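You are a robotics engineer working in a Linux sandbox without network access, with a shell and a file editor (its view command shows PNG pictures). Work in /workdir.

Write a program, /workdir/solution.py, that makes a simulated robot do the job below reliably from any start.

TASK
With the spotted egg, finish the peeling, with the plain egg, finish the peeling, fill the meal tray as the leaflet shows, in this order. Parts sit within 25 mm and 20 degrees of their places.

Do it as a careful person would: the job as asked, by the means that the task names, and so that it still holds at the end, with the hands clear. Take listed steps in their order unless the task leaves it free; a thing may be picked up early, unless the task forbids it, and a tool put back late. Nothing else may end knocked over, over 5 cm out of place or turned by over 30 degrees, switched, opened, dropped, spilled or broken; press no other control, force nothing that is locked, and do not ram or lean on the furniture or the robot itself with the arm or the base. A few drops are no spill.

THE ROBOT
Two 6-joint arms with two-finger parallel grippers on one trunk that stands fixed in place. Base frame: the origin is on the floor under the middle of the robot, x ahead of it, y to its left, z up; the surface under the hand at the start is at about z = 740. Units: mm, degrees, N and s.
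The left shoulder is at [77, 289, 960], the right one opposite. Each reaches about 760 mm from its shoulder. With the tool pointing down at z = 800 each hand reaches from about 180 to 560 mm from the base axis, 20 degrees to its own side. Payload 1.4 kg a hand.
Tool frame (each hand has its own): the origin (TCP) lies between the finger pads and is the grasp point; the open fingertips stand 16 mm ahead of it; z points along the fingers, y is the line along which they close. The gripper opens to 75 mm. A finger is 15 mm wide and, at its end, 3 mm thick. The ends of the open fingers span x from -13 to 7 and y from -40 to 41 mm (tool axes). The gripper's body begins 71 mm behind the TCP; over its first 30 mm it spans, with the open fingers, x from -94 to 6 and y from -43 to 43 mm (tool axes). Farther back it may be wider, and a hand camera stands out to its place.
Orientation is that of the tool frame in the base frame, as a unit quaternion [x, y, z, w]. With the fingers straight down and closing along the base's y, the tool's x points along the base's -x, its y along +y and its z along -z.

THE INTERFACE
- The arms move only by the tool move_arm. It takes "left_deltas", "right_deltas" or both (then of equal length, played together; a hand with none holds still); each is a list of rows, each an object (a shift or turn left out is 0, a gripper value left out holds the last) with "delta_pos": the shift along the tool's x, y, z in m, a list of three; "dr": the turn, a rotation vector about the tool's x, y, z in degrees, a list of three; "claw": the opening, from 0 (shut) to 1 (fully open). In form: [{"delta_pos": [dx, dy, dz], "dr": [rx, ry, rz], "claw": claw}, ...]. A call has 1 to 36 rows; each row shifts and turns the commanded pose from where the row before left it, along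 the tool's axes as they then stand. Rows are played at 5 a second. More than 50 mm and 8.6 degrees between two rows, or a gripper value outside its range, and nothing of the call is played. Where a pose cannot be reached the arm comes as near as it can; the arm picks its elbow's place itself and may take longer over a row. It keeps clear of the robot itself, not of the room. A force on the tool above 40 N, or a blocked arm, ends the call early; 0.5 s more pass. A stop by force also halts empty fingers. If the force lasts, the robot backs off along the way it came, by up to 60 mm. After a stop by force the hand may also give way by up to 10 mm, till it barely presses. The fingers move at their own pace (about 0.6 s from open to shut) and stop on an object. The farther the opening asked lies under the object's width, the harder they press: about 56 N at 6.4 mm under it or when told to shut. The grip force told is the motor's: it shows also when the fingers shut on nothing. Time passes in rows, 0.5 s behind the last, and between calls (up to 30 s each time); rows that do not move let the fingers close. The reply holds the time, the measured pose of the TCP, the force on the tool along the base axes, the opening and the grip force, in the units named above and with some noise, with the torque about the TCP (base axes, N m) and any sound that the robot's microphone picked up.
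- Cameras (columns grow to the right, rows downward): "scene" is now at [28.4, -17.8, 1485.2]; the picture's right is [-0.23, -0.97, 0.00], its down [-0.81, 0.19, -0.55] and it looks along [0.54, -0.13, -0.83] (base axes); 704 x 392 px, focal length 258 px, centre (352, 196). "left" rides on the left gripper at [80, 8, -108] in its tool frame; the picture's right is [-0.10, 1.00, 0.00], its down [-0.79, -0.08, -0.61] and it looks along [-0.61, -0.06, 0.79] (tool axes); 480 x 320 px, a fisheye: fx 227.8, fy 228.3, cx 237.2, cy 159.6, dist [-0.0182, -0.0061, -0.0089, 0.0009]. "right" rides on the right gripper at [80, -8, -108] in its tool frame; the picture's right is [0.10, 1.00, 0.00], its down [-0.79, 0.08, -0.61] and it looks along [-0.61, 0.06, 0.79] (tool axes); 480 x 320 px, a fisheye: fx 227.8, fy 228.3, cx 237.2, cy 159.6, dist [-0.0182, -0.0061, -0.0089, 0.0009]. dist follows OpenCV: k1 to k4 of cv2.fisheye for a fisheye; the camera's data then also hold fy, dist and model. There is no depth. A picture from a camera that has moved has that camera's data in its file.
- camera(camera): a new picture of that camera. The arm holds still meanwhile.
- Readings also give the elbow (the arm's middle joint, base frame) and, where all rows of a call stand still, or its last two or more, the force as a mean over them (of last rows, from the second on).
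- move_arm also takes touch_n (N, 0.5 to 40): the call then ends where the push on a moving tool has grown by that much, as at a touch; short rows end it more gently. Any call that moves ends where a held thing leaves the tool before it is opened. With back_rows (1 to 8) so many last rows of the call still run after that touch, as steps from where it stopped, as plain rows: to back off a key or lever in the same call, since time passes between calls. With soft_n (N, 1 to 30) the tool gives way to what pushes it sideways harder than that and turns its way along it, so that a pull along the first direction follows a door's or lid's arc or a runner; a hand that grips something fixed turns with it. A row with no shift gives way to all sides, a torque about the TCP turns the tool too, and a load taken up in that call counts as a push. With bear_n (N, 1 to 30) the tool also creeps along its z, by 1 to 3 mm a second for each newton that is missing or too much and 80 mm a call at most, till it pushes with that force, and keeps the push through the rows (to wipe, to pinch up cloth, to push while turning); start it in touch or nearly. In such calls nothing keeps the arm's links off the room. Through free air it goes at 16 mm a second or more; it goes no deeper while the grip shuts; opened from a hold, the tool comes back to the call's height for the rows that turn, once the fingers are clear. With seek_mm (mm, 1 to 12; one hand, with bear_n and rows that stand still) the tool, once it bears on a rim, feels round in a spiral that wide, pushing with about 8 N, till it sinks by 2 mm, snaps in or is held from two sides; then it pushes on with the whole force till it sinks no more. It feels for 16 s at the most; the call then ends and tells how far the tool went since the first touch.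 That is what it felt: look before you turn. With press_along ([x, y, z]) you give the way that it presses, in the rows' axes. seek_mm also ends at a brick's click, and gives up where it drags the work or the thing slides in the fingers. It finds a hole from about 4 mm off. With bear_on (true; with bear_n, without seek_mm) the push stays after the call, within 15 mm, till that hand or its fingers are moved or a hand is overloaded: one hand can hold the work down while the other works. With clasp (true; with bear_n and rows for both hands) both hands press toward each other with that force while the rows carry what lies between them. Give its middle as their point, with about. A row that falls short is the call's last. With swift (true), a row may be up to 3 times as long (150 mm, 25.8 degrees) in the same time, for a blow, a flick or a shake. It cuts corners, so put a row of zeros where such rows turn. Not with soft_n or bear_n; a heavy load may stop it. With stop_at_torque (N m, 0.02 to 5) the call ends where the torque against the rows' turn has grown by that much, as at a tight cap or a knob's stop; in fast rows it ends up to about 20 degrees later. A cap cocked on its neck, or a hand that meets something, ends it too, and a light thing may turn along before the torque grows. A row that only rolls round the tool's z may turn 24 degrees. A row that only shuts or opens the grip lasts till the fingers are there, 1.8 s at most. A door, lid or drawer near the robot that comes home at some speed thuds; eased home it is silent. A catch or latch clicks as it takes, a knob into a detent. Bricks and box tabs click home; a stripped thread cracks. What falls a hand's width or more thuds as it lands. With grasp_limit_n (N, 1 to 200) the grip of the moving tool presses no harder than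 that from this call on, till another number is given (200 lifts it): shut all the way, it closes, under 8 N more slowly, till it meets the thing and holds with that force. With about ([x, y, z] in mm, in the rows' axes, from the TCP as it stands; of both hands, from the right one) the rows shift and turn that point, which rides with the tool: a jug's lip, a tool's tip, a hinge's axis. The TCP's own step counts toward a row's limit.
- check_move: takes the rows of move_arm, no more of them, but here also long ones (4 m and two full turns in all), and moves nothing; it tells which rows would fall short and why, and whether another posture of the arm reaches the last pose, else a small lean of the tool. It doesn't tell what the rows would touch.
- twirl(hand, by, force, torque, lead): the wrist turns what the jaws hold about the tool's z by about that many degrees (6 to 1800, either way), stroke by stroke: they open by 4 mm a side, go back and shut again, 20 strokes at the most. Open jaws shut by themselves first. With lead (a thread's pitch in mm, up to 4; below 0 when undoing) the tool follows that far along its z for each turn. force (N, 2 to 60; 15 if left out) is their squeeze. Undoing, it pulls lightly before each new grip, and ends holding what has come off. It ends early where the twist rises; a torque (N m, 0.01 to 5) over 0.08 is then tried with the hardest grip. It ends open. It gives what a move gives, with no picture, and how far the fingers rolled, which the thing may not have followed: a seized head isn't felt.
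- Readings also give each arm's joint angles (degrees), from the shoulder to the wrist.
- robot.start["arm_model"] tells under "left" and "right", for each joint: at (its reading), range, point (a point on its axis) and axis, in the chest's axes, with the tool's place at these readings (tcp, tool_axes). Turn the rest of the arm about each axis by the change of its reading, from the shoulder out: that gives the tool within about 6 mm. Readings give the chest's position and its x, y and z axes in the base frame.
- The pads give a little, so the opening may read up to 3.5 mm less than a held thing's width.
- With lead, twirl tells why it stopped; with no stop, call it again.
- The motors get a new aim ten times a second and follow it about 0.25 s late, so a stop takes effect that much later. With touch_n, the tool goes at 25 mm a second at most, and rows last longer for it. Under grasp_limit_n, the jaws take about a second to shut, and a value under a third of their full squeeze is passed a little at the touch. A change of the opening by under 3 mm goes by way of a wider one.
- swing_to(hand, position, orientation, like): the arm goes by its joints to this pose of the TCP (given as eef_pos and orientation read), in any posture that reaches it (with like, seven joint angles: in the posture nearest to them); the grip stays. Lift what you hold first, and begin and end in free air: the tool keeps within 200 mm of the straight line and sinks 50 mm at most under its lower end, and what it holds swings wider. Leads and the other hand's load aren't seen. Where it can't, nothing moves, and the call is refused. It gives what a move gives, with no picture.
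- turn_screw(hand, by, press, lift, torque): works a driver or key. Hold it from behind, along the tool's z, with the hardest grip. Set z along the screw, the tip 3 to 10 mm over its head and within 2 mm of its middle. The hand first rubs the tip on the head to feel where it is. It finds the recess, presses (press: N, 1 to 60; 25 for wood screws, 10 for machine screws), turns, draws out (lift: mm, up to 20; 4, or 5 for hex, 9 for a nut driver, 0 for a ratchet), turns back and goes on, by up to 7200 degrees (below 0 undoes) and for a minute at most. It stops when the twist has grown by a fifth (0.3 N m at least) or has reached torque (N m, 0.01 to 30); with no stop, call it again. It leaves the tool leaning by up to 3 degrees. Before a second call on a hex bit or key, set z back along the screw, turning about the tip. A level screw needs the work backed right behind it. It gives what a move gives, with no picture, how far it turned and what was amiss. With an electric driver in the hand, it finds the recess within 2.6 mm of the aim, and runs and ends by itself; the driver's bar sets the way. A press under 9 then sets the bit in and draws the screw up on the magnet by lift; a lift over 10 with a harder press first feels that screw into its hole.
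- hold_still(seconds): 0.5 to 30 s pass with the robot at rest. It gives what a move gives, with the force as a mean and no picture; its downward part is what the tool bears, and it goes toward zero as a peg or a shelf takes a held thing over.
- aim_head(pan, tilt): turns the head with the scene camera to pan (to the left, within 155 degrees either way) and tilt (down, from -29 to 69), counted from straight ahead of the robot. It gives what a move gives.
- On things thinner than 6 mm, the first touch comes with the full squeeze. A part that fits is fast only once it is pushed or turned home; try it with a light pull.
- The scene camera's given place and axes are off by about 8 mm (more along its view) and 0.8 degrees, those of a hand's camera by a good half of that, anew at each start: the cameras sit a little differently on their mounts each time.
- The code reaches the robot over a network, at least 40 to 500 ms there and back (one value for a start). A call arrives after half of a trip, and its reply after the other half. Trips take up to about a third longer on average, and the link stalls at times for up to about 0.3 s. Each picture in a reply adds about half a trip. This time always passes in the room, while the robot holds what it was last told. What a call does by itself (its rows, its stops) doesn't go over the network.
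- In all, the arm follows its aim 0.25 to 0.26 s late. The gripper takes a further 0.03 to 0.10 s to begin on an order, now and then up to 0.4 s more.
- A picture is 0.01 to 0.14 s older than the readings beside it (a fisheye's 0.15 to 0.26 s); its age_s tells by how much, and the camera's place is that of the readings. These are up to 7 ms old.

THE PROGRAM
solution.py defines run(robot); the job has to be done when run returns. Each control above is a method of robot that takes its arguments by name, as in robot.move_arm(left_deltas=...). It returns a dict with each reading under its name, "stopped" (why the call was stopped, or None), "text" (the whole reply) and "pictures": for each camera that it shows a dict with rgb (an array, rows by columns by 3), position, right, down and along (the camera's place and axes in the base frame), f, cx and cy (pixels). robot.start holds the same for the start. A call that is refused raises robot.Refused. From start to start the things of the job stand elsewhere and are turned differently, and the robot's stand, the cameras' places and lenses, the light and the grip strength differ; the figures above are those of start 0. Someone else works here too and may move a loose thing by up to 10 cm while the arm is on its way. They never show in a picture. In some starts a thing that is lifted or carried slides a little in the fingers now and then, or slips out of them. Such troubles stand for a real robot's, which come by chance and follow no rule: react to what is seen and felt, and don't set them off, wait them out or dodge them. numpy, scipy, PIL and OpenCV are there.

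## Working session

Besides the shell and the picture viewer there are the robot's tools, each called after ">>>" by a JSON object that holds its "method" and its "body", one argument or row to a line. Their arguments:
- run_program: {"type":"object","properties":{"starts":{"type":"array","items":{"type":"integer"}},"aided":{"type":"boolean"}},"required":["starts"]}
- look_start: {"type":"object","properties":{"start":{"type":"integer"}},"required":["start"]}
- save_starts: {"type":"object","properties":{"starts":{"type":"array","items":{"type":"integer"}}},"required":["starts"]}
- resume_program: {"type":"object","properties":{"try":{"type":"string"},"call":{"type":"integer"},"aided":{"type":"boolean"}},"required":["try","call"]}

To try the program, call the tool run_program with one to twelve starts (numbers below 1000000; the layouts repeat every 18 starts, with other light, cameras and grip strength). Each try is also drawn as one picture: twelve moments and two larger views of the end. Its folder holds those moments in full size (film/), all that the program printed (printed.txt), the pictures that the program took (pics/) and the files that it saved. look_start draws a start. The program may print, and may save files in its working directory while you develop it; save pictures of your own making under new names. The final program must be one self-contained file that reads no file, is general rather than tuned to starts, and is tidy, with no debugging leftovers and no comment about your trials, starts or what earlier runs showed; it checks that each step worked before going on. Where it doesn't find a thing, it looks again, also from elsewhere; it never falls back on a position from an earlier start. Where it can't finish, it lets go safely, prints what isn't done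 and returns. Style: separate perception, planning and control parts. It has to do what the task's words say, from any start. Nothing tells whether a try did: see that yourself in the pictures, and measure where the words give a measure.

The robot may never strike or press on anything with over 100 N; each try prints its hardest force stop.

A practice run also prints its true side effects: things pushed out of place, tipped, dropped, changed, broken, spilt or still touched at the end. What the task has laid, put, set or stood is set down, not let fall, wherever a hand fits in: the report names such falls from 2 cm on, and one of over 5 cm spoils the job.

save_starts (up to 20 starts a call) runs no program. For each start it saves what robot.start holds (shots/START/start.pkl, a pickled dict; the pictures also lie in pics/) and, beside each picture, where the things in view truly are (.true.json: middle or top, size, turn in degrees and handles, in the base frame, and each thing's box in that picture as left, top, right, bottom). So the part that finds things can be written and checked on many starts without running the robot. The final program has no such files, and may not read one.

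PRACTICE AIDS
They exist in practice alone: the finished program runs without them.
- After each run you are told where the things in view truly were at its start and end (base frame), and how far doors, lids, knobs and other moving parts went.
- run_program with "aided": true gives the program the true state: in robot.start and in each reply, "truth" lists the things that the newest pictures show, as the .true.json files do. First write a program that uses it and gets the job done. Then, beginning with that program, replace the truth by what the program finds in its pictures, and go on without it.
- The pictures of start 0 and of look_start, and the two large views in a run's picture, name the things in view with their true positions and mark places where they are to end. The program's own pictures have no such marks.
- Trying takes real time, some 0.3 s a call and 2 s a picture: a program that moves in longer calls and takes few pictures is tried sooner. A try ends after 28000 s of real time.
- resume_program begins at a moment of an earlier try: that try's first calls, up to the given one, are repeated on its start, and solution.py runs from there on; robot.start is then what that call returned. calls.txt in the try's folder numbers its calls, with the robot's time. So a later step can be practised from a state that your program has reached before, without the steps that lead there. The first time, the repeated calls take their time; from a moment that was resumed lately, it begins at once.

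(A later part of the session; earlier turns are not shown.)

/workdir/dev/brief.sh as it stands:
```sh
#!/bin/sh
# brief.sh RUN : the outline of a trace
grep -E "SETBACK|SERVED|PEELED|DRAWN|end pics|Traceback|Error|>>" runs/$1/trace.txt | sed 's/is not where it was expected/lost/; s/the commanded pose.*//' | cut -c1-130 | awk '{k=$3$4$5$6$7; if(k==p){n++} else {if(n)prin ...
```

```bash
cd /workdir; for r in $(ls runs | tail -4); do echo == $r; dev/brief.sh $r; done
```

```text
== 028_start20
109 t170 PEELED spotted egg True
250 t408 PEELED plain egg True
277 t492 SERVED spotted egg [8.2 6.8 1.3]
302 t572 SERVED plain egg [  2.6  -1.1 -14.7]
327 t620 SERVED first roll [-10.7   3.8 179.8]
370 t718 SETBACK the tray lost
426 t831 SERVED second roll [-5.  -5.9 -0.8]
451 t878 SERVED tempeh [-1.3  1.8  1. ]
500 t962 SERVED tub [   0.8    0.1 -165.2]
524 t1001 SERVED tangerine [  -1.9    0.6 -179.9]
622 t1199 SERVED spotted egg [2.6 1.8 1.7]
622 t1199 SERVED plain egg [  4.2  -2.1 -11.7]
637 t1238 end pics 104 cpu 277
== 028_start21
150 t261 PEELED spotted egg True
288 t517 PEELED plain egg True
315 t571 SERVED spotted egg [-1.1 -0.8  4.8]
339 t624 SERVED plain egg [-0.8 -0.6  1.4]
367 t684 SERVED first roll [  -0.7    3.2 -179.4]
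399 t759 SERVED second roll [ 3.7 -0.3  0.7]
423 t805 SERVED tempeh [-0.2 -0.2 -0.2]
448 t853 SERVED tub [ 0.   0.9 89.9]
472 t897 SERVED tangerine [  -3.2   -1.8 -150.2]
500 t962    >> ['stopped in row 1 (right hand): the held thing left the tool; 
500 t962 SETBACK the right arm stopped: stopped in row 1 (right hand): the held thing left the tool; 
508 t973 SERVED tub [ 5.9  5.9 89.7]
519 t1003 end pics 77 cpu 115
== 028_start22
121 t191 PEELED spotted egg True
238 t386 PEELED plain egg True
272 t451 SERVED spotted egg [-0.5  7.3 -3.3]
295 t501 SETBACK no room to set the plain egg down
331 t567 SERVED plain egg [-6.6  0.4  2.3]
359 t618 SERVED first roll [-0.4  2.1  0.4]
387 t669 SERVED second roll [  -0.3    3.7 -179.6]
410 t712 SERVED tempeh [5.1 1.3 0.2]
433 t753 SERVED tub [-0.6  0.9 90.3]
455 t814 SETBACK the tray lost
505 t946 SERVED tangerine [ 3.6 -5.5 30. ]
546 t1041 SERVED spotted egg [ -5.8   7.8 -13.1]
568 t1098    >> ['stopped in row 6 (right hand): the held thing left the tool; 
568 t1098 SETBACK the right arm stopped: stopped in row 6 (right hand): the held thing left the tool; 
607 t1162 SERVED spotted egg [-4.9  1.3  4.9]
618 t1191 end pics 100 cpu 205
== 028_start23
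124 t220 PEELED spotted egg True
244 t435 PEELED plain egg True
271 t489 SERVED spotted egg [ 0.8 -2.8  5.6]
298 t545 SERVED plain egg [ 0.6 -4.8 -0.3]
323 t598 SERVED first roll [  -3.2    0.5 -179.3]
372 t738 SERVED second roll [   0.4   -3.5 -178.7]
395 t788 SERVED tempeh [ 0.7 -1.4 -2.3]
421 t838 SERVED tub [  -1.     0.7 -179.9]
444 t881 SERVED tangerine [ 1.9  0.7 81.1]
461 t920 end pics 74 cpu 149
```

```bash
cd /workdir && awk '$1>=250' runs/028_start20/trace.txt | grep -v "plan cpu0.[0-3] None" | cut -c1-235
```

```text
250 t408 look#34 l[511, 214, 822](r459 c79 l3 t-1) bias [ 0.9 -2.6 -1.3] by [-0.7  0.4 -0.3] dish(-0,-6,0;-1) plai(-1,-5,-1;-1)~-26 spot(-1,-6,0;1)~15 cpu1.2
250 t408 RUB plain egg [ 0.   0.  -0.3] up [-0.1 -3.3  9.4]
250 t408 PEELED plain egg True
253 t415 look#35 l[509, 12, 859](r533 c0 l24 t0) bias [-0.7 -2.2 -0.1] by [-2.4  0.3 -0.2] tray(-1,-1,0;-1) cpu0.3
253 t415 plan cpu14.8 25.0 l[511, 315, 775](r451 c89 l-24 t0) -> l[642, -81, 773](r695 c118 l-25 t-37) gap9
256 t438 look#36 l[509, 316, 826](r449 c89 l-24 t0) bias [ 2.7 -1.7 -1. ] by [-0.9  0.   0.7] dish(-5,-6,0;-1) spot(-3,-8,0;-2)~19 plai(-5,-8,-1;5)~-27 cpu0.8
260 t463 look#37 l[510, 313, 807](r449 c87 l-25 t0) bias [ 3.4 -1.7 -0.9] by [ 0.7 -0.   0. ] dish(-5,-8,0;-1) spot(-4,-9,0;-3)~18 plai(-7,-10,-1;1)~-11 cpu0.7
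262 t467 down l[508, 311, 777](r447 c87 l-24 t0) miss [-0.3 -0.4  2.2  0.  -0.1 -0.2]
265 t471 grip 8 l[508, 311, 772](r448 c87 l-25 t0) opening 43.6 force 11.7
269 t480 look#38 l[633, -75, 815](r685 c121 l-21 t-32) bias [ 1.6 -2.   0.2] by [-3.9  0.2  0.2] tray(2,-10,0;-0) held spot(1,-11,1;-7)~32 [-0.4  0.3 -2.2 -3.7  7.8 -4.7] cpu0.3
275 t492 let go 59.1
277 t492 look#39 l[603, -87, 839](r666 c122 l-14 t-41) bias [ 0.4 -2.1  0.4] by [-0.9 -0.1  0.1] tray(1,-9,0;-0) spot(2,-7,0;-4)~21 cpu1.2
277 t492 SERVED spotted egg [8.2 6.8 1.3]
277 t492 plan cpu26.8 19.8 r[498, 205, 770](r668 c-5 l50 t-9) -> r[592, -92, 772](r570 c27 l39 t6) gap9
282 t538 look#40 r[491, 212, 827](r669 c-6 l50 t-10) bias [-2.  -0.4 -0.1] by [-2.  -0.4 -0.1] dish(-3,1,0;1) plai(1,2,-1;-2)~-11 cpu1.0
286 t544 look#41 r[506, 219, 802](r684 c-9 l50 t0) bias [-2.1 -0.4 -0.3] by [ 0.  -0.1 -0.2] dish(0,0,0;1) plai(3,1,-1;-1)~-11 cpu1.1
288 t549 down r[507, 217, 770](r683 c-8 l49 t0) miss [-0.8  0.  -0.2 -0.1  0.1  0.2]
290 t552 grip 8 r[508, 216, 767](r683 c-8 l49 t0) opening 44.8 force 9.4
294 t561 look#42 r[593, -93, 824](r571 c28 l36 t15) bias [-0.3 -0.5 -0.5] by [ 1.6 -0.3 -0.3] tray(1,-3,0;0) held plai(-1,-1,-3;8)~-10 same cpu0.3
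300 t571 let go 52.3
302 t572 look#43 r[607, -92, 827](r585 c25 l38 t17) bias [-0.3 -0.5 -0.4] by [0.1 0.1 0.1] tray(0,-3,0;0) plai(1,-1,0;6)~-14 spot(3,0,0;-3)~20 cpu2.5
302 t572 SERVED plain egg [  2.6  -1.1 -14.7]
302 t572 plan cpu1.8 8.9 r[481, -446, 765](r445 c13 l35 t0) -> r[579, -1, 769](r599 c-33 l35 t0) gap9
305 t582 look#44 r[482, -445, 823](r446 c13 l34 t1) bias [4.2 1.4 0. ] by [ 5.   1.8 -0.2] plat(-5,-6,0;-1) firs(3,-1,-0;-0) cpu1.1
310 t590 look#45 r[471, -441, 801](r434 c14 l35 t0) bias [8.  1.4 0. ] by [ 3.8  0.  -0. ] firs(8,2,-0;1) cpu0.8
313 t595 down r[478, -439, 765](r440 c14 l34 t0) miss [ 1.2 -1.   0.4  0.   0.2  0.1]
315 t599 grip 15 r[478, -439, 765](r440 c14 l35 t0) opening 37.2 force 11.2
319 t609 look#46 r[576, -3, 812](r595 c-33 l34 t0) bias [ 0.   0.  -0.6] by [-2.5 -0.3 -0.8] tray(-1,2,0;0) plai(6,-1,0;4)~-34 held firs(5,1,-6;1) same cpu1.2
325 t620 let go 42.7
327 t620 look#47 r[578, 7, 824](r601 c-34 l35 t0) bias [-0.3  0.1 -0.6] by [-0.3  0.   0. ] tray(-1,2,0;0) firs(0,2,-1;0) plai(5,-1,0;4)~-50 cpu1.2
327 t620 SERVED first roll [-10.7   3.8 179.8]
327 t620 plan cpu1.0 None
327 t620 plan cpu6.7 6.7 l[650, -253, 769](r808 c-64 l35 t-9) -> l[605, 47, 768](r600 c21 l35 t-2) gap9
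327 t620 relay cpu7.6 600
327 t620 plan cpu0.9 11.7 r[644, -261, 771](r585 c-111 l-18 t10) -> r[329, -63, 767](r358 c-108 l-18 t10) gap9
330 t638 look#48 r[634, -257, 829](r575 c-111 l-18 t10) bias [-0.1 -0.4 -0.3] by [ 0.3 -0.4 -0.3] plat(1,0,0;0) seco(1,1,-0;-0) cpu0.6
334 t645 look#49 r[638, -262, 795](r579 c-111 l-19 t9) bias [ 0.2 -0.4 -0.5] by [ 0.3  0.  -0.1] plat(2,0,0;1) seco(1,1,-0;0) cpu0.4
335 t648 down r[644, -264, 776](r585 c-110 l-19 t10) miss [ 0.8  0.2  5.1  0.2 -0.2 -0.2]
340 t655 grip 15 r[641, -264, 767](r582 c-110 l-18 t9) opening 36.1 force 12.6
344 t664 look#50 r[331, -78, 808](r350 c-106 l-17 t9) bias [-1.1 -0.6 -0.8] by [-1.8 -0.5 -0.5] tray(-2,6,0;1) held seco(0,4,-2;0) [-0.5  1.3  0.7  0.8 -1.9  1.4] cpu0.3
351 t675 let go 51.6
353 t676 look#51 r[330, -75, 826](r351 c-106 l-21 t2) bias [ 1.3 -0.7 -0.9] by [ 2.6 -0.1 -0.1] tray(-1,3,0;0) seco(1,2,-0;0) cpu0.3
353 t676 plan cpu4.7 9.1 l[316, -36, 766](r422 c-13 l29 t0) -> l[582, 50, 769](r578 c22 l29 t0) gap9
357 t693 look#52 l[318, -35, 826](r422 c-13 l29 t0) bias [ 5.7 -2.1  0.9] by [ 3.1  0.  -0. ] seco(3,-4,-0;-1) cpu0.9
361 t700 look#53 l[318, -44, 797](r430 c-14 l29 t0) bias [ 6.7 -2.1  0.9] by [1. 0. 0.] seco(4,-5,-0;-1) cpu0.9
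364 t705 down l[321, -45, 766](r432 c-14 l29 t0) miss [ 0.5 -1.5 -0.  -0.1 -0.1  0. ]
366 t709 grip 15 l[320, -44, 764](r431 c-14 l28 t0) opening 36.8 force 14.6
370 t718 look#54 l[577, 52, 817](r573 c21 l27 t0) bias [ 5.4 -2.4 -0.1] by [3.9 0.  0. ] firs(5,-4,-1;-1) plai(14,-15,0;2)~-48 spot(11,-12,0;-24)~18 MISSING tray held seco(8,-0,-2;-1) same cpu1.5
370 t718 SETBACK the tray is not where it was expected
374 t725 look#55 l[488, 138, 801](r457 c16 l27 t0) bias [ 2.2 -2.6 -0.2] by [-3.4 -0.3  0.1] dish(-0,-1,0;1) tray(-3,2,0;-1) held seco(6,1,-3;-0) [-0.1 -0.2 -3.6 -0.  -0.  -0.7] cpu1.3
380 t736 let go 46.3
382 t737 look#56 l[500, 134, 815](r469 c15 l29 t0) bias [ 0.9 -2.3 -0.3] by [-1.5  0.3 -0.1] dish(-2,-2,0;0) tray(-3,2,0;-1) seco(1,2,-0;1) cpu1.3
385 t742 look#57 l[500, 17, 864](r523 c0 l25 t0) bias [-0.5 -2.1 -0.1] by [-1.4  0.3 -0.2] tray(-1,-1,0;-1) firs(4,-3,-1;-1) cpu0.8
389 t755 look#58 r[580, -125, 860](r549 c0 l40 t0) bias [ 1.3  0.  -0.6] by [ 0.9  0.2 -0.3] tray(-1,-0,0;1) plat(5,2,0;0) plai(2,2,0;7)~-14 MISSING spotted egg cpu2.3
392 t764 survey cpu1.3 spot(11,-15,1;-24)~18 leaflet [792.9  59.1   2. ]
395 t772 look#59 r[582, -121, 861](r551 c0 l39 t0) bias [ 1.3  0.  -0.6] by [ 0.1  0.  -0. ] tray(-1,-0,0;1) plat(5,2,0;0) spot(-2,1,0;-3)~20 plai(2,2,0;8)~6 cpu2.5
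398 t777 look#60 r[526, -41, 850](r532 c0 l39 t0) bias [ 0.6 -0.  -0.6] by [-0.8 -0.1 -0. ] tray(-0,1,0;1) firs(-2,1,-1;1) plai(5,1,0;9)~26 cpu0.9
398 t777 plan cpu3.0 13.9 l[499, 135, 766](r468 c17 l29 t10) -> l[594, 48, 769](r590 c21 l29 t-5) gap9
402 t793 look#61 l[498, 128, 824](r470 c18 l28 t9) bias [ 0.2 -2.1 -0.5] by [ 1.5  0.1 -0.2] tray(-3,1,0;-1) dish(-1,-3,0;0) seco(2,1,-0;-0) cpu1.3
407 t801 look#62 l[500, 129, 794](r472 c17 l29 t9) bias [-0.3 -2.5 -0.6] by [-0.5 -0.4 -0. ] tray(-2,2,0;-1) dish(-1,-1,0;0) seco(1,2,-0;1) cpu1.4
412 t809 down l[500, 137, 766](r469 c16 l29 t10) miss [ 0.6  0.5  0.8  0.2 -0.   0. ]
414 t812 grip 15 l[500, 136, 765](r469 c16 l29 t10) opening 36.4 force 15.8
418 t817 look#63 l[589, 51, 812](r584 c20 l27 t-4) bias [ 0.4 -2.3 -0.1] by [-0.7  0.2  0.4] tray(-1,-2,0;-1) firs(5,-4,-1;1) held seco(3,-3,-3;-1) [ 0.2 -0.1  3.2  0.5  0.6  1.2] cpu2.6
424 t830 let go 41.5
426 t831 look#64 l[595, 47, 828](r591 c22 l30 t-5) bias [ 0.7 -2.1 -0.3] by [ 0.1  0.1 -0.1] tray(1,0,0;-0) seco(2,-1,-1;-1) firs(3,-0,-1;1) cpu2.4
426 t831 SERVED second roll [-5.  -5.9 -0.8]
426 t831 plan cpu0.7 4.7 r[357, -193, 764](r315 c-54 l17 t0) -> r[465, 33, 768](r524 c-43 l16 t0) gap9
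430 t845 look#65 r[358, -193, 827](r316 c-53 l17 t0) bias [ 4.7  0.  -0.9] by [ 3.9  0.2 -0.5] tray(-5,3,0;0) temp(2,1,0;0) cpu0.9
433 t850 look#66 r[355, -194, 790](r313 c-55 l17 t0) bias [ 4.6 -0.1 -0.8] by [-0.  -0.1  0. ] tray(-4,3,0;0) temp(2,1,0;0) cpu0.9
435 t854 down r[357, -191, 765](r315 c-56 l17 t0) miss [ 0.5  1.2  1.1 -0.2 -0.2 -0.1]
437 t858 grip 15 r[356, -191, 765](r315 c-56 l17 t0) opening 43.5 force 14.5
441 t864 look#67 r[469, 32, 814](r526 c-43 l17 t0) bias [-1.5 -0.1 -0.7] by [-2.7 -0.1 -0.1] tray(-2,3,0;1) held temp(1,2,-2;-0) [ 0.6  0.4 -1.6  1.4 -0.1  0.8] cpu0.3
449 t877 let go 59.0
451 t878 look#68 r[473, 31, 825](r529 c-41 l16 t1) bias [-1.9 -0.1 -0.7] by [-0.4 -0.   0. ] tray(-1,1,0;0) temp(1,0,0;0) firs(-4,2,-1;-0) seco(1,-0,-1;-1) cpu0.9
451 t878 SERVED tempeh [-1.3  1.8  1. ]
451 t878 plan cpu0.4 None
451 t878 plan cpu1.8 1.7 r[768, -315, 768](r707 c-178 l16 t0) -> r[523, -73, 771](r515 c-29 l17 t0) gap9
451 t878 relay cpu2.8 120
454 t887 look#69 r[676, -312, 854](r615 c0 l40 t0) bias [ 5.7  0.4 -0.7] by [ 5.8  0.6 -0.3] plat(1,-2,0;1) tub(8,-1,0;0) cpu0.3
454 t887 plan cpu0.4 None
454 t887 plan cpu1.9 1.7 r[760, -308, 768](r699 c150 l17 t0) -> r[523, -73, 771](r515 c-29 l17 t0) gap9
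454 t887 relay cpu2.9 120
454 t887 plan cpu0.9 11.5 r[748, -305, 768](r688 c-14 l50 t10) -> r[595, -313, 772](r535 c46 l50 t10) gap9
457 t895 look#70 r[745, -314, 826](r685 c-13 l50 t9) bias [ 4.1  0.4 -0.7] by [-0.8 -0.  -0. ] tub(5,-0,0;0) cpu0.2
461 t903 down r[744, -305, 770](r684 c-14 l49 t9) miss [-0.7 -0.4  2.3 -0.1  0.1  0.1]
466 t910 grip 15 r[746, -304, 769](r686 c-14 l50 t10) opening 46.3 force 10.8
470 t917 look#71 r[594, -313, 814](r533 c46 l49 t10) bias [ 0.6 -0.2  0. ] by [-0.8 -0.   0.2] plat(-5,-4,0;0) held tub(2,3,-4;0) same cpu0.9
477 t928 let go 61.8
479 t929 look#72 r[604, -324, 830](r544 c47 l51 t10) bias [ 0.9 -0.  -0.4] by [ 0.4  0.2 -0.4] plat(-1,-4,0;1) tub(1,-2,0;0) cpu0.3
479 t929 plan cpu0.8 3.2 r[597, -316, 771](r536 c46 l23 t0) -> r[523, -73, 771](r515 c-29 l23 t0) gap9
482 t934 look#73 r[598, -317, 831](r537 c46 l23 t0) bias [ 1.8 -0.2 -0.5] by [ 1.1 -0.2  0. ] plat(-1,-1,0;1) tub(0,1,0;0) cpu0.4
486 t939 look#74 r[597, -313, 802](r537 c46 l23 t0) bias [ 1.9 -0.3 -0.6] by [ 0.  -0.  -0.1] plat(-1,-1,0;1) tub(1,1,0;0) cpu0.3
487 t942 down r[596, -313, 771](r536 c46 l22 t0) miss [-0.2 -0.3 -0.5 -0.2  0.2 -0. ]
489 t945 grip 15 r[595, -313, 767](r535 c46 l22 t0) opening 46.7 force 14.9
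493 t952 look#75 r[522, -74, 816](r514 c-29 l22 t0) bias [ 0.2 -0.1 -0.7] by [-1.1 -0.1 -0.1] tray(-2,2,0;1) plat(0,4,0;0) held tub(-1,2,-2;0) [-0.3  0.3 -0.2  0.4  1.6 -0.3] cpu0.5
498 t961 let go 58.2
500 t962 look#76 r[520, -75, 818](r512 c-29 l23 t0) bias [ 0.1 -0.2 -0.7] by [-0.2 -0.1 -0. ] tray(-1,1,0;0) tub(-0,0,0;0) cpu0.4
500 t962 SERVED tub [   0.8    0.1 -165.2]
500 t962 plan cpu2.4 2.9 r[455, -251, 773](r398 c-6 l5 t0) -> r[451, -69, 772](r454 c-34 l5 t0) gap9
503 t969 look#77 r[456, -251, 831](r399 c-6 l5 t0) bias [ 1.5 -0.2 -0.8] by [ 1.5  0.2 -0.2] plat(-1,1,0;0) tang(0,0,0;0) cpu0.3
508 t976 look#78 r[454, -254, 802](r396 c-5 l5 t0) bias [ 2.   0.1 -1.1] by [ 0.6  0.2 -0.2] plat(-1,1,0;0) tang(0,0,0;0) cpu0.3
509 t978 down r[455, -255, 775](r397 c-5 l5 t0) miss [ 0.6  0.2  2.3  0.2 -0.1  0.1]
512 t983 grip 15 r[455, -255, 771](r397 c-5 l5 t0) opening 49.9 force 10.9
516 t990 look#79 r[451, -70, 818](r454 c-34 l4 t0) bias [-1.3 -0.3 -0.8] by [-2.5 -0.5  0.3] tray(-3,2,0;1) plat(0,4,0;1) held tang(0,2,-3;0) [-1.3  0.5  1.3  0.1 -0.1 -0.4] cpu0.5
522 t1000 let go 61.4
524 t1001 look#80 r[446, -68, 820](r450 c-34 l4 t0) bias [-1.6 -0.2 -0.7] by [-0.4  0.1  0. ] tray(-3,2,0;1) plat(-1,6,0;1) tang(-1,1,-0;0) tub(-2,2,0;0) cpu0.6
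524 t1001 SERVED tangerine [  -1.9    0.6 -179.9]
528 t1015 look#81 l[578, -24, 860](r611 c0 l39 t0) bias [ 0.9 -1.9 -0.1] by [-0.9  0.1 -0. ] tray(1,-2,0;-0) spot(-0,-6,0;-34)~17 plai(4,-6,0;-8)~-34 tub(1,-2,0;0) cpu0.9
531 t1018 look#82 l[556, -49, 841](r606 c0 l39 t0) bias [ 0.3 -2.   0.1] by [-0.6 -0.1 -0. ] tray(1,-2,0;-0) plai(5,-6,0;-7)~-49 tub(1,-2,0;0) firs(-2,-1,-1;-0) cpu1.0
535 t1033 look#83 r[544, -29, 877](r554 c0 l25 t0) bias [-0.7 -0.3 -0.7] by [-0.2 -0.2 -0.1] tray(-1,-0,0;1) firs(0,2,-1;1) tub(-0,-0,0;0) temp(-2,-0,0;2) plai(1,0,0;5)~-34 cpu1.6
538 t1038 look#84 r[535, -8, 853](r557 c0 l39 t0) bias [ 0.3 -0.2 -0.6] by [-0.  -0.   0.1] tray(0,1,0;1) seco(-2,1,-1;1) temp(-0,1,0;1) tub(1,1,0;0) plai(4,1,0;3)~-34 cpu0.7
541 t1042 look#85 r[421, -86, 884](r419 c0 l15 t0) bias [-1.7  0.1 -0.8] by [-2.   0.3 -0.2] tray(-2,-2,0;0) plat(1,0,0;0) tang(0,-2,-0;0) cpu0.6
541 t1042 plan cpu0.9 20.4 r[646, -82, 773](r625 c-37 l29 t20) -> r[645, -85, 772](r623 c-1 l38 t11) gap4
544 t1048 look#86 r[639, -99, 835](r612 c-36 l28 t20) bias [ 1.  -0.1 -0.5] by [ 1.3 -0.1  0.1] tray(0,-1,0;0) spot(0,-1,0;-5)~18 plai(2,-0,0;1)~-13 cpu2.1
549 t1057 look#87 r[646, -88, 798](r622 c-39 l34 t19) bias [ 1.2 -0.1 -0.5] by [-0.1 -0.1  0. ] tray(-0,2,0;0) spot(-2,2,0;-6)~20 plai(3,2,0;2)~-35 cpu1.3
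553 t1064 down r[647, -74, 775](r628 c-40 l35 t20) miss [ 1.3 -0.3  2.  -0.1 -0.3  0.1]
558 t1070 grip 8 r[645, -75, 772](r626 c-40 l34 t19) opening 53.5 force 11.7
562 t1074 look#88 r[642, -85, 812](r620 c-40 l31 t20) bias [ 0.6 -0.2 -0.5] by [-0.4 -0.  -0. ] tray(1,-1,0;0) plai(3,-1,0;2)~-35 held spot(-2,-0,3;-9)~23 [-1.6 -0.  -2.6 -0.4 -9.2  0.1] cpu1.2
569 t1087 let go 61.0
571 t1088 look#89 r[644, -92, 829](r619 c-34 l36 t12) bias [ 0.7 -0.1 -0.5] by [-0.   0.1  0. ] tray(0,-1,0;0) plat(0,0,0;1) spot(1,-0,0;14)~19 plai(2,-1,0;6)~-34 cpu0.9
571 t1088 plan cpu0.8 None
571 t1088 plan cpu41.8 4.5 r[651, -89, 774](r627 c0 l29 t0) -> r[646, -83, 773](r625 c-20 l38 t0) gap8
571 t1088 relay cpu42.9 10800
571 t1088 plan cpu0.9 20.6 r[650, -85, 772](r627 c-45 l41 t10) -> r[570, -237, 775](r514 c27 l22 t-9) gap4
574 t1121 look#90 r[646, -94, 833](r621 c-44 l40 t10) bias [ 1.4 -0.  -0.5] by [0.6 0.  0. ] tray(-1,1,0;0) plat(0,2,0;1) spot(-0,2,0;12)~18 cpu0.7
578 t1127 look#91 r[645, -87, 801](r622 c-48 l41 t9) bias [ 1.5  0.  -0.7] by [ 0.2  0.  -0.1] tray(-0,2,0;0) plat(0,7,0;0) spot(-3,2,0;-17)~18 plai(2,1,0;-0)~-51 cpu0.9
580 t1131 down r[646, -82, 772](r625 c-48 l40 t9) miss [-0.   0.7 -0.5 -0.2  0.4  0.2]
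582 t1134 grip 8 r[646, -82, 770](r625 c-49 l40 t9) opening 49.7 force 8.6
586 t1142 look#92 r[568, -236, 819](r511 c26 l21 t-7) bias [ 2.5  0.3 -0.5] by [1.6 0.5 0. ] plat(0,-1,0;0) tray(-2,-4,0;0) held spot(-2,-1,2;-20)~-15 [-1.5  0.2  0.9 -2.1 -4.7  1.8] cpu0.4
593 t1154 let go 65.0
595 t1155 look#93 r[572, -239, 832](r515 c35 l11 t-1) bias [ 1.  -0.  -0.6] by [-0.6 -0.2 -0.2] plat(-0,-1,0;0) tray(-2,-4,0;0) spot(0,-1,1;-1)~-24 cpu0.6
595 t1155 plan cpu1.6 7.8 r[574, -241, 774](r517 c72 l29 t0) -> r[644, -86, 773](r622 c-19 l36 t0) gap8
598 t1161 look#94 r[575, -240, 835](r518 c72 l28 t0) bias [ 1.9 -0.4 -0.3] by [ 1.3 -0.2  0.2] plat(0,-1,0;0) tray(-0,-5,0;1) spot(1,-1,1;-2)~-23 cpu1.4
603 t1169 look#95 r[575, -241, 804](r518 c71 l22 t0) bias [ 2.2 -0.3 -0.4] by [ 0.3  0.  -0. ] plat(-0,1,0;1) spot(1,1,1;-2)~-23 cpu0.4
605 t1172 down r[574, -236, 777](r518 c71 l22 t0) miss [-0.2  1.3  2.7 -0.  -0.  -0. ]
610 t1179 grip 8 r[575, -238, 774](r519 c71 l22 t0) opening 55.8 force 6.1
614 t1187 look#96 r[644, -88, 819](r621 c-22 l41 t0) bias [ 1.4 -0.  -0.4] by [-0.1 -0.1  0.1] tray(-1,1,0;0) plat(-1,1,0;1) plai(2,1,0;6)~-36 held spot(0,2,2;-3)~18 [-0.3  0.  -2.5 -0.  -6.2  0.4] cpu0.7
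620 t1198 let go 61.4
622 t1199 look#97 r[649, -91, 820](r625 c-23 l35 t9) bias [ 0.4 -0.1 -0.4] by [-0.7 -0.1  0. ] tray(0,-1,0;1) spot(0,-1,0;-5)~17 plai(3,-1,0;8)~-35 cpu0.6
622 t1199 SERVED spotted egg [2.6 1.8 1.7]
622 t1199 SERVED plain egg [  4.2  -2.1 -11.7]
625 t1203 look#98 r[596, -103, 842](r570 c0 l39 t0) bias [ 1.  -0.  -0.5] by [-0.   0.1 -0.2] tray(-1,0,0;1) spot(-1,1,0;-3)~20 plai(2,1,0;8)~26 tub(-1,1,0;0) cpu1.6
629 t1217 look#99 l[547, 36, 876](r554 c0 l25 t0) bias [-0.4 -2.1 -0.3] by [ 0.2  0.1 -0.3] tray(-0,-1,0;-1) firs(-1,-1,-1;-1) seco(2,-3,-1;-1) cpu1.3
632 t1221 look#100 l[446, 58, 870](r455 c0 l14 t0) bias [-1.6 -2.1 -0.1] by [-1.   0.2  0. ] tray(-3,-0,0;-1) temp(1,-1,0;-1) cpu0.9
636 t1233 look#101 r[416, -88, 888](r414 c0 l15 t0) bias [-1.7  0.1 -0.8] by [-2.5  0.1 -0.3] tray(-3,0,0;1) plat(1,3,0;1) tang(-1,0,-0;0) cpu0.4
637 t1238 end pics 104 cpu 277
```

View /workdir/runs/028_start20/film.png

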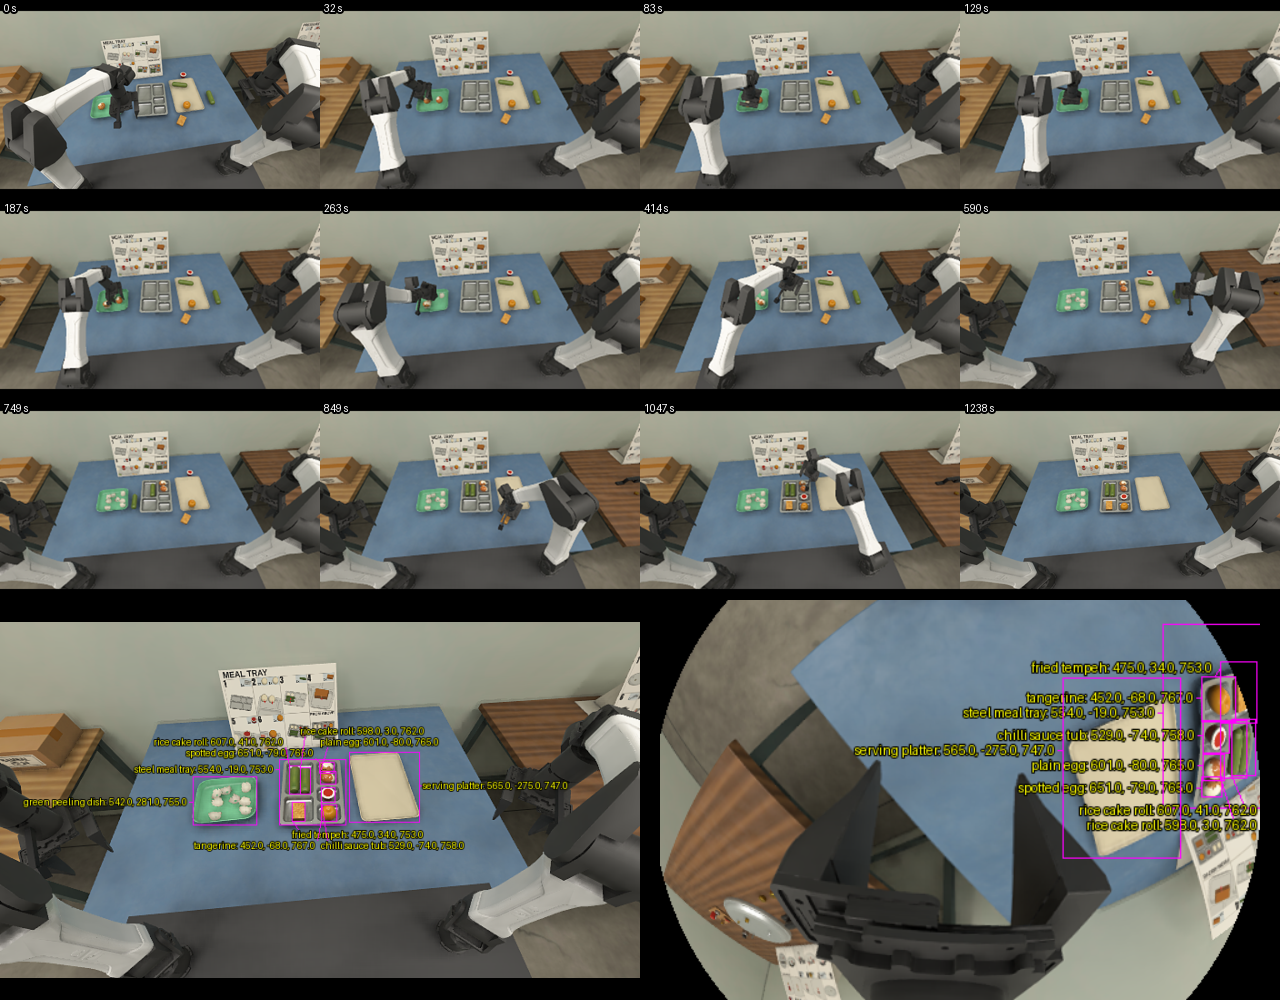

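```bash
cd /workdir && awk '$1>=472' runs/028_start21/trace.txt | grep -v "plan cpu0.[0-3] None" | cut -c1-235; echo; awk '($1>=238 && $1<=335) || $1>=433' runs/028_start22/trace.txt | grep -v "plan cpu0.[0-3] None" | cut -c1-235
```

```text
472 t897 look#65 r[346, -82, 827](r360 c-26 l3 t0) bias [-3.5 -0.   1.9] by [-0.7  0.3  0.1] tray(-6,5,0;2) tang(-2,4,-0;0) tub(-3,6,0;0) cpu0.5
472 t897 SERVED tangerine [  -3.2   -1.8 -150.2]
475 t902 look#66 r[504, -58, 889](r506 c0 l15 t0) bias [-4.7 -0.1  1.9] by [ 0.5 -0.4 -0.1] tray(-1,-1,0;2) spot(-1,1,-0;-1)~25 plai(0,1,0;0)~21 tub(0,0,0;0) firs(-1,3,-1;1) cpu1.1
479 t915 look#67 l[454, 88, 885](r447 c0 l15 t0) bias [-0.1 -0.6 -2.5] by [ 0.4  0.3 -0.6] tray(-1,4,0;-0) dish(0,-0,0;-1) seco(1,2,-1;0) firs(-0,3,-1;-1) cpu1.2
482 t920 look#68 l[322, 57, 872](r357 c0 l14 t0) bias [-2.  -0.9 -2.4] by [-2.2  0.2 -0.4] tray(-1,4,0;-0) temp(1,4,0;-1) cpu0.4
485 t924 look#69 l[330, -43, 887](r436 c0 l15 t0) bias [-3.  -1.2 -2. ] by [-1.4  0.  -0. ] tray(2,3,0;-0) tang(2,3,-0;0) temp(3,4,0;-1) cpu0.5
485 t924 plan cpu2.0 4.8 r[440, -62, 771](r447 c-23 l17 t0) -> r[430, -65, 771](r438 c-23 l17 t0) gap4
489 t940 look#70 r[442, -64, 829](r448 c-23 l16 t0) bias [-4.2  0.1  2. ] by [-0.1  0.2  0.3] tray(-4,3,0;2) tub(-2,4,0;0) cpu0.7
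494 t950 look#71 r[435, -62, 797](r443 c-21 l16 t0) bias [-4.1  0.   2. ] by [-0.1 -0.1 -0. ] tray(-4,4,0;2) tub(-2,4,0;0) cpu0.6
495 t953 down r[435, -60, 774](r445 c-21 l17 t0) miss [-0.7  2.4  3.   0.2 -0.3  0.2]
498 t958 grip 15 r[437, -62, 771](r445 c-21 l16 t0) opening 46.5 force 14.3
500 t962    >> ['stopped in row 1 (right hand): the held thing left the tool; the commanded pose is now the measured one']
500 t962 SETBACK the right arm stopped: stopped in row 1 (right hand): the held thing left the tool; the commanded pose is now the measured one
506 t971 let go 10.0
508 t973 look#72 r[436, -65, 868](r443 c-21 l16 t0) bias [-4.5  0.   1.9] by [-0.3  0.  -0.1] tray(-3,2,0;2) tub(-2,2,0;0) plai(0,4,0;4)~34 cpu1.0
508 t973 SERVED tub [ 5.9  5.9 89.7]
511 t977 look#73 r[510, -64, 888](r508 c0 l15 t0) bias [-4.6 -0.   1.9] by [ 0.2 -0.2 -0.1] tray(-1,-1,0;2) spot(-2,1,-0;-4)~24 plai(1,1,0;6)~32 firs(-2,2,-1;1) cpu1.0
515 t991 look#74 l[454, 89, 886](r446 c0 l14 t0) bias [-0.2 -0.6 -2.5] by [ 1.6  0.1 -0.1] tray(-1,4,0;-0) dish(-0,-1,0;-1) seco(1,2,-1;0) firs(-0,3,-1;-1) temp(-1,4,0;-1) cpu1.2
518 t996 look#75 l[406, -27, 876](r476 c0 l15 t0) bias [-2.1 -1.  -2.2] by [-2.3  0.2 -0.2] tray(2,4,0;-0) tub(1,3,0;0) tang(2,4,-0;0) firs(3,3,-1;-0) plai(4,2,0;6)~21 cpu0.9
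519 t1003 end pics 77 cpu 115

238 t386 look#31 l[529, 245, 826](r472 c96 l-1 t2) bias [-1.2  1.7 -1.4] by [-0.7 -0.1  0.1] dish(-1,-2,0;1) plai(-1,-1,-1;3)~-30 spot(-1,-2,0;1)~-22 cpu1.1
238 t386 RUB plain egg [ 0.   0.  -0.1] up [-0.  -3.9  9.2]
238 t386 PEELED plain egg True
241 t394 look#32 l[521, 18, 861](r540 c0 l24 t0) bias [ 2.1  1.6 -2.7] by [-0.9  0.5 -0.1] tray(-2,5,0;0) cpu0.3
241 t394 plan cpu2.0 11.0 l[512, 324, 775](r452 c19 l5 t0) -> l[463, 26, 776](r487 c-115 l0 t0) gap4
244 t401 look#33 l[512, 326, 830](r452 c18 l5 t0) bias [-0.1  2.5 -1.3] by [-0.2  0.1  0.2] dish(-2,2,0;1) spot(-0,0,0;-1)~-22 plai(0,0,-1;-4)~-30 cpu0.8
249 t409 look#34 l[509, 333, 806](r450 c16 l4 t-9) bias [ 0.1  2.7 -1.1] by [1.1 0.  0.2] dish(-1,-1,0;1) spot(3,-3,0;18)~-21 plai(3,-4,-1;16)~-30 cpu0.8
252 t415 down l[517, 326, 775](r457 c16 l5 t-10) miss [ 1.6  1.3  0.7  0.1 -0.4 -0.3]
255 t420 grip 8 l[514, 324, 772](r454 c17 l4 t-9) opening 53.4 force 10.2
260 t435 look#35 l[456, 27, 817](r480 c-117 l-21 t0) bias [ 4.4  0.8 -3.3] by [-1.4  0.2 -0.8] tray(2,8,0;1) held spot(2,4,-2;19)~-30 same cpu0.4
263 t439 look#36 l[461, 34, 816](r480 c-124 l-37 t-1) bias [ 6.3  0.7 -3.1] by [ 0.3 -0.1  0. ] tray(4,7,0;1) held spot(5,4,-5;14)~-24 [-0.6 -0.2  2.7 -0.7  6.6  1.3] cpu0.4
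270 t450 let go 62.9
272 t451 look#37 l[464, 25, 834](r488 c-122 l-32 t-1) bias [ 5.2  0.9 -3.3] by [-0.6  0.2 -0.1] tray(5,9,0;0) spot(3,8,0;1)~-35 cpu1.3
272 t451 SERVED spotted egg [-0.5  7.3 -3.3]
272 t451 plan cpu2.0 12.1 l[523, 250, 775](r465 c30 l11 t0) -> l[522, 35, 776](r532 c-119 l-3 t3) gap9
276 t465 look#38 l[518, 250, 827](r461 c29 l10 t0) bias [ 0.5  2.2 -1.5] by [-0.3  0.1  0.3] dish(-3,2,0;1) plai(-0,2,-1;1)~-28 cpu0.5
279 t471 look#39 l[516, 270, 832](r456 c12 l5 t-9) bias [-0.8  2.5 -1.5] by [ 0.3  0.2 -0. ] dish(-2,2,0;1) plai(0,1,-1;-2)~-28 cpu0.5
284 t478 look#40 l[519, 261, 802](r460 c11 l4 t-9) bias [-0.7  2.6 -1.5] by [0.2 0.1 0. ] dish(-2,-0,0;1) plai(2,-2,-1;20)~-30 cpu0.8
286 t482 down l[525, 256, 778](r466 c11 l5 t-10) miss [ 2.   1.1  3.7 -0.2 -0.6 -0. ]
290 t488 grip 8 l[522, 254, 772](r464 c12 l4 t-10) opening 53.6 force 6.3
295 t501 look#41 l[517, 37, 818](r527 c-120 l-8 t-3) bias [ 2.8  1.  -3.1] by [-1.4  0.1 -0.6] tray(2,7,0;0) held plai(-1,4,-1;22)~-31 same cpu0.4
295 t501 SETBACK no room to set the plain egg down
299 t510 look#42 l[405, 126, 818](r385 c-68 l12 t-8) bias [-1.7  1.6 -3.6] by [-0.8  0.4 -0.8] tray(-0,11,0;1) held plai(-1,1,-4;18)~-16 [-0.2  0.1  1.9 -2.2  3.4  3. ] cpu0.4
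305 t520 let go 69.1
307 t521 look#43 l[414, 126, 829](r394 c-66 l16 t-13) bias [ 3.5  1.7 -3.3] by [6.2 0.1 0.2] tray(1,9,0;1) plai(-3,-1,0;-0)~-23 cpu0.5
307 t521 plan cpu1.6 4.3 l[399, 115, 768](r386 c103 l5 t0) -> l[514, 34, 770](r526 c38 l21 t-1) gap8
310 t532 look#44 l[398, 116, 828](r385 c102 l5 t0) bias [ 5.5  1.3 -2.4] by [ 5.4 -0.1 -0.1] tray(-0,5,0;1) plai(-1,3,0;5)~-23 cpu0.7
314 t538 look#45 l[402, 117, 801](r387 c108 l4 t0) bias [ 6.5  1.1 -2.5] by [ 1.3 -0.3 -0.1] tray(1,6,0;1) plai(-0,5,0;5)~-24 cpu0.8
317 t543 down l[404, 120, 768](r387 c108 l4 t0) miss [ 1.2 -0.2 -0.1 -0.2 -0.1  0.3]
319 t547 grip 8 l[402, 121, 765](r386 c108 l5 t0) opening 55.4 force 10.8
323 t556 look#46 l[510, 32, 819](r523 c39 l21 t-1) bias [ 2.6  1.6 -2.5] by [-1.9  0.5  0. ] tray(-1,4,0;-0) spot(-1,4,0;6)~-30 held plai(6,4,-3;6)~-28 [-0.1 -0.   0.8  0.7  0.9  0.1] cpu0.7
329 t566 let go 60.9
331 t567 look#47 l[512, 32, 818](r525 c39 l21 t0) bias [ 2.2  1.7 -2.5] by [-0.4  0.   0. ] tray(-0,5,0;-0) plai(-1,5,-0;8)~-26 spot(-1,5,0;13)~-30 cpu0.8
331 t567 SERVED plain egg [-6.6  0.4  2.3]
331 t567 plan cpu2.7 5.4 r[350, -166, 767](r319 c29 l11 t0) -> r[512, -52, 770](r515 c-20 l11 t7) gap9
335 t582 look#48 r[351, -166, 826](r320 c29 l12 t0) bias [ 3.   1.4 -0.9] by [ 3.   1.4 -0.9] plat(-2,-1,0;-0) firs(1,1,-0;0) cpu0.6
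433 t753 look#63 r[588, 39, 817](r627 c-9 l40 t0) bias [-1.   0.4 -0.4] by [ 0.2  0.  -0. ] tub(1,1,0;0) cpu1.0
433 t753 SERVED tub [-0.6  0.9 90.3]
433 t753 plan cpu13.3 8.5 l[446, -248, 773](r670 c9 l50 t0) -> l[658, 51, 772](r647 c0 l50 t0) gap9
438 t786 look#64 l[445, -247, 829](r668 c9 l49 t0) bias [ 4.1  0.6 -2.4] by [-2.   0.6  0.2] plat(1,3,0;-1) tray(4,1,0;-1) tang(4,3,0;0) cpu1.0
445 t796 look#65 l[455, -245, 794](r673 c7 l50 t0) bias [ 2.4  0.3 -2.6] by [-1.5 -0.3 -0.1] plat(2,5,0;-1) tang(5,4,0;0) cpu0.8
446 t798 down l[456, -246, 779](r674 c7 l50 t0) miss [-0.7 -0.5  6.9 -0.3 -0.   0. ]
451 t805 grip 15 l[456, -244, 769](r673 c7 l49 t0) opening 49.0 force 12.5
455 t814 look#66 l[651, 49, 821](r642 c0 l49 t0) bias [ 5.8  1.5 -2.3] by [ 1.7  0.  -0. ] tub(5,6,0;0) temp(22,-22,0;-9) MISSING tray held tang(4,5,1;0) same cpu1.3
455 t814 SETBACK the tray is not where it was expected
459 t822 look#67 l[427, 140, 811](r400 c-39 l49 t0) bias [ 5.5  1.5 -2.1] by [ 3.  -0.3  0.5] dish(4,-1,0;0) held tang(2,2,3;0) same cpu0.9
465 t833 let go 64.5
467 t834 look#68 l[433, 135, 828](r407 c-40 l51 t0) bias [ 9.2  1.4 -2.1] by [ 3.4 -0.   0. ] tang(4,-10,0;0) cpu0.8
470 t839 look#69 l[522, 14, 864](r543 c0 l25 t0) bias [ 2.3  1.6 -2.7] by [-3.9  0.5 -0.4] tray(-1,5,0;-0) plai(0,4,-0;-1)~-23 firs(0,2,-1;-0) tub(0,4,0;0) temp(-1,3,0;-2) cpu0.8
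473 t843 look#70 l[429, 57, 880](r441 c0 l15 t1) bias [-1.4  1.9 -3.6] by [-3.1  0.5 -0.9] tray(-2,7,0;-0) spot(-0,7,0;5)~-20 tang(-1,6,0;0) plai(-2,6,-0;2)~-25 cpu0.9
477 t855 look#71 r[484, -66, 883](r484 c0 l15 t0) bias [-2.   0.8 -0.6] by [-0.8 -0.  -0.3] tray(-2,-0,0;-1) plat(-1,1,0;-0) firs(-2,1,-1;-0) seco(-1,1,-1;-0) spot(-4,3,0;24)~-33 plai(-2,2,-0;8)~-21 cpu1.3
481 t869 look#72 l[572, -13, 851](r600 c0 l39 t0) bias [ 3.8  1.4 -2.5] by [ 1.8 -0.2  0.8] tray(1,4,0;-1) temp(1,2,0;-2) tub(3,3,0;0) cpu1.2
481 t869 plan cpu22.5 9.2 l[435, 138, 767](r407 c-51 l35 t0) -> l[656, 52, 769](r645 c-15 l46 t-3) gap9
484 t897 look#73 l[434, 138, 826](r407 c-51 l34 t0) bias [ 5.9  1.8 -2.6] by [ 4.6 -0.  -0. ] tang(2,-3,0;0) cpu0.8
488 t916 look#74 l[436, 131, 798](r412 c-50 l35 t0) bias [ 7.   1.8 -2.6] by [1.3 0.  0. ] tang(2,-7,0;0) cpu1.0
490 t921 down l[439, 124, 769](r417 c-50 l35 t0) miss [ 1.3 -1.3  2.6 -0.2 -0.2 -0.3]
493 t926 grip 15 l[438, 125, 765](r416 c-49 l35 t0) opening 48.0 force 10.4
497 t934 look#75 l[650, 56, 814](r639 c-15 l46 t-3) bias [ 3.2  1.5 -2.3] by [-2.8 -0.1  0.2] tray(0,5,0;-1) tub(2,3,0;0) held tang(8,-3,-2;0) [-0.4 -0.9 -0.9  0.4 -0.5  0.7] cpu1.2
503 t945 let go 53.7
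505 t946 look#76 l[660, 49, 821](r650 c-14 l46 t-3) bias [ 6.6  1.5 -2.3] by [3.3 0.  0. ] tang(9,-1,-0;0) tub(5,2,0;0) cpu0.8
505 t946 SERVED tangerine [ 3.6 -5.5 30. ]
508 t951 look#77 l[429, 58, 880](r441 c0 l15 t0) bias [-1.   1.8 -3.5] by [-4.5  0.7 -1. ] tray(-2,7,0;-0) spot(-0,7,0;3)~-19 plai(-2,6,-0;-0)~-24 cpu0.8
512 t964 look#78 r[484, -64, 884](r485 c0 l14 t0) bias [-2.   0.9 -0.6] by [0.  0.  0.1] tray(-2,-0,0;-1) firs(-2,1,-1;-0) seco(-1,1,-1;0) spot(-4,3,0;24)~-33 plai(-3,2,-0;19)~-23 cpu1.5
516 t978 look#79 l[571, -12, 849](r598 c0 l39 t0) bias [ 3.5  1.5 -2.5] by [ 1.1 -0.2  0.6] tray(1,4,0;-1) temp(1,2,0;-2) tub(3,3,0;0) cpu1.3
519 t983 look#80 l[580, 77, 856](r566 c0 l40 t0) bias [ 3.   1.5 -2.6] by [-0.8 -0.3 -0.3] tray(-0,7,0;-1) tang(1,3,-0;0) tub(2,6,0;0) cpu1.7
519 t983 plan cpu3.6 16.5 r[462, 32, 775](r521 c-12 l11 t19) -> r[458, 21, 774](r511 c-29 l17 t11) gap4
523 t1001 look#81 r[472, 12, 833](r517 c-10 l11 t19) bias [-1.8  0.8 -0.7] by [ 0.  -0.3  0.1] tray(-3,2,0;-0) spot(-4,3,0;21)~-32 plai(-4,3,-0;19)~-26 firs(-2,2,-1;0) cpu1.9
528 t1013 look#82 r[463, 18, 799](r513 c-14 l10 t20) bias [-2.1  0.8 -0.6] by [-0.5  0.1  0.1] tray(-1,1,0;-0) spot(-2,3,0;21)~-31 cpu1.5
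530 t1018 down r[463, 24, 780](r517 c-14 l11 t20) miss [ 2.  -0.2  5.9  0.3 -0.4  0. ]
534 t1024 grip 8 r[461, 25, 774](r516 c-15 l10 t19) opening 50.9 force 9.4
538 t1028 look#83 r[459, 16, 823](r508 c-28 l5 t12) bias [-2.1  0.7 -0.8] by [ 0.2 -0.1 -0.3] tray(-2,2,0;-0) held spot(-5,-0,2;26)~-34 same cpu0.5
544 t1040 let go 63.6
546 t1041 look#84 r[458, 1, 828](r499 c-32 l2 t20) bias [-2.   0.6 -0.8] by [-0.2 -0.1  0.1] tray(-1,-0,0;-0) spot(-1,2,0;11)~-31 plai(-5,0,-0;40)~-38 cpu0.8
546 t1041 SERVED spotted egg [ -5.8   7.8 -13.1]
549 t1045 look#85 r[439, 19, 858](r495 c-20 l14 t0) bias [-2.3  0.8 -0.3] by [-0.3  0.3  0.1] tray(-2,1,0;-0) spot(-1,2,0;7)~-30 plai(-2,2,-0;7)~-26 firs(-0,0,-1;-0) cpu1.0
552 t1050 look#86 r[488, -111, 878](r468 c0 l14 t0) bias [-1.8  0.7 -0.7] by [ 0.   0.1 -0.1] tray(-1,-2,0;-1) plat(-0,-1,0;-0) seco(-0,-0,-1;-0) firs(-1,-0,-1;-0) cpu1.1
556 t1063 look#87 l[573, -13, 851](r601 c0 l39 t0) bias [ 3.9  1.5 -2.5] by [1.  0.3 0.3] tray(1,4,0;-1) temp(1,2,0;-2) tub(3,3,0;0) tang(3,3,-0;0) cpu1.3
556 t1063 plan cpu3.3 13.7 r[460, 28, 775](r517 c-49 l5 t20) -> r[460, 21, 775](r513 c-30 l9 t10) gap4
560 t1082 look#88 r[458, 6, 831](r501 c-47 l5 t19) bias [-1.5  0.5 -0.7] by [-0.6 -0.3  0. ] tray(-1,3,0;-0) spot(-1,4,0;8)~-30 plai(-1,4,-0;7)~-25 cpu0.8
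564 t1089 look#89 r[456, 16, 803](r506 c-47 l5 t20) bias [-1.9  0.5 -0.8] by [-0.4 -0.  -0.1] tray(-2,3,0;-0) spot(-1,4,0;7)~-29 cpu0.6
565 t1092 down r[458, 27, 775](r514 c-48 l5 t20) miss [ 0.8  0.2 -0.2  0.2 -0.   0. ]
567 t1096 grip 8 r[459, 29, 777](r517 c-48 l5 t20) opening 51.3 force 8.7
568 t1098    >> ['stopped in row 6 (right hand): the held thing left the tool; the commanded pose is now the measured one']
568 t1098 SETBACK the right arm stopped: stopped in row 6 (right hand): the held thing left the tool; the commanded pose is now the measured one
574 t1107 let go 10.1
576 t1108 look#90 r[452, 4, 855](r495 c-47 l3 t19) bias [-1.7  0.5 -0.7] by [0.2 0.  0.1] tray(-1,1,0;-1) spot(1,4,-0;23)~-53 plai(1,1,-0;8)~-24 cpu1.6
576 t1108 plan cpu3.7 13.9 r[480, 40, 775](r540 c-62 l-1 t20) -> r[460, 17, 775](r510 c-25 l15 t10) gap9
579 t1116 look#91 r[470, 21, 830](r520 c-61 l-1 t19) bias [-1.8  0.6 -0.7] by [-0.1  0.   0. ] tray(-0,1,0;-1) spot(3,3,-0;2)~-35 cpu0.6
582 t1122 look#92 r[466, 24, 825](r519 c-82 l-7 t19) bias [-2.4  0.6 -0.7] by [-1.1  0.   0. ] spot(3,3,-0;2)~-36 cpu0.4
587 t1130 look#93 r[475, 32, 808](r531 c-82 l-1 t20) bias [-1.4  0.8 -0.5] by [1.  0.3 0.1] tray(-1,4,0;-0) spot(2,5,-0;3)~-36 cpu0.5
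591 t1136 down r[478, 41, 776](r539 c-82 l0 t19) miss [-2.  -0.6  0.9 -0.1 -0.1  0.2]
594 t1141 grip 8 r[481, 42, 774](r542 c-83 l0 t20) opening 49.1 force 10.5
598 t1148 look#94 r[462, 16, 819](r510 c-28 l5 t11) bias [-2.1  0.7 -0.7] by [ 0.2 -0.2 -0.3] tray(-2,3,0;-0) held spot(-3,1,0;14)~-38 same cpu0.8
605 t1160 let go 62.6
607 t1162 look#95 r[462, 5, 831](r505 c-28 l6 t15) bias [-2.3  0.6 -0.7] by [-0.4 -0.1  0.1] tray(-1,-0,0;-1) spot(-1,2,0;14)~-32 plai(2,1,-0;6)~-23 cpu0.8
607 t1162 SERVED spotted egg [-4.9  1.3  4.9]
610 t1165 look#96 r[440, 12, 857](r491 c-21 l14 t0) bias [-2.4  0.8 -0.3] by [-0.1  0.3  0.2] tray(-2,1,0;-1) spot(-2,3,0;12)~-31 firs(-0,1,-1;-0) plai(2,1,-0;5)~-23 cpu0.9
613 t1170 look#97 r[487, -110, 877](r467 c0 l14 t0) bias [-1.9  0.7 -0.6] by [ 0.1  0.  -0.1] tray(-1,-2,0;-1) plat(-0,-2,0;-0) seco(-0,-1,-1;-0) firs(-0,-0,-1;-0) cpu1.0
617 t1183 look#98 l[575, -14, 849](r603 c0 l40 t0) bias [ 3.9  1.5 -2.4] by [-0.1 -0.   0.1] tray(1,4,0;-1) temp(1,2,0;-2) tub(2,4,0;0) tang(2,3,-0;0) cpu1.3
618 t1191 end pics 100 cpu 205
```

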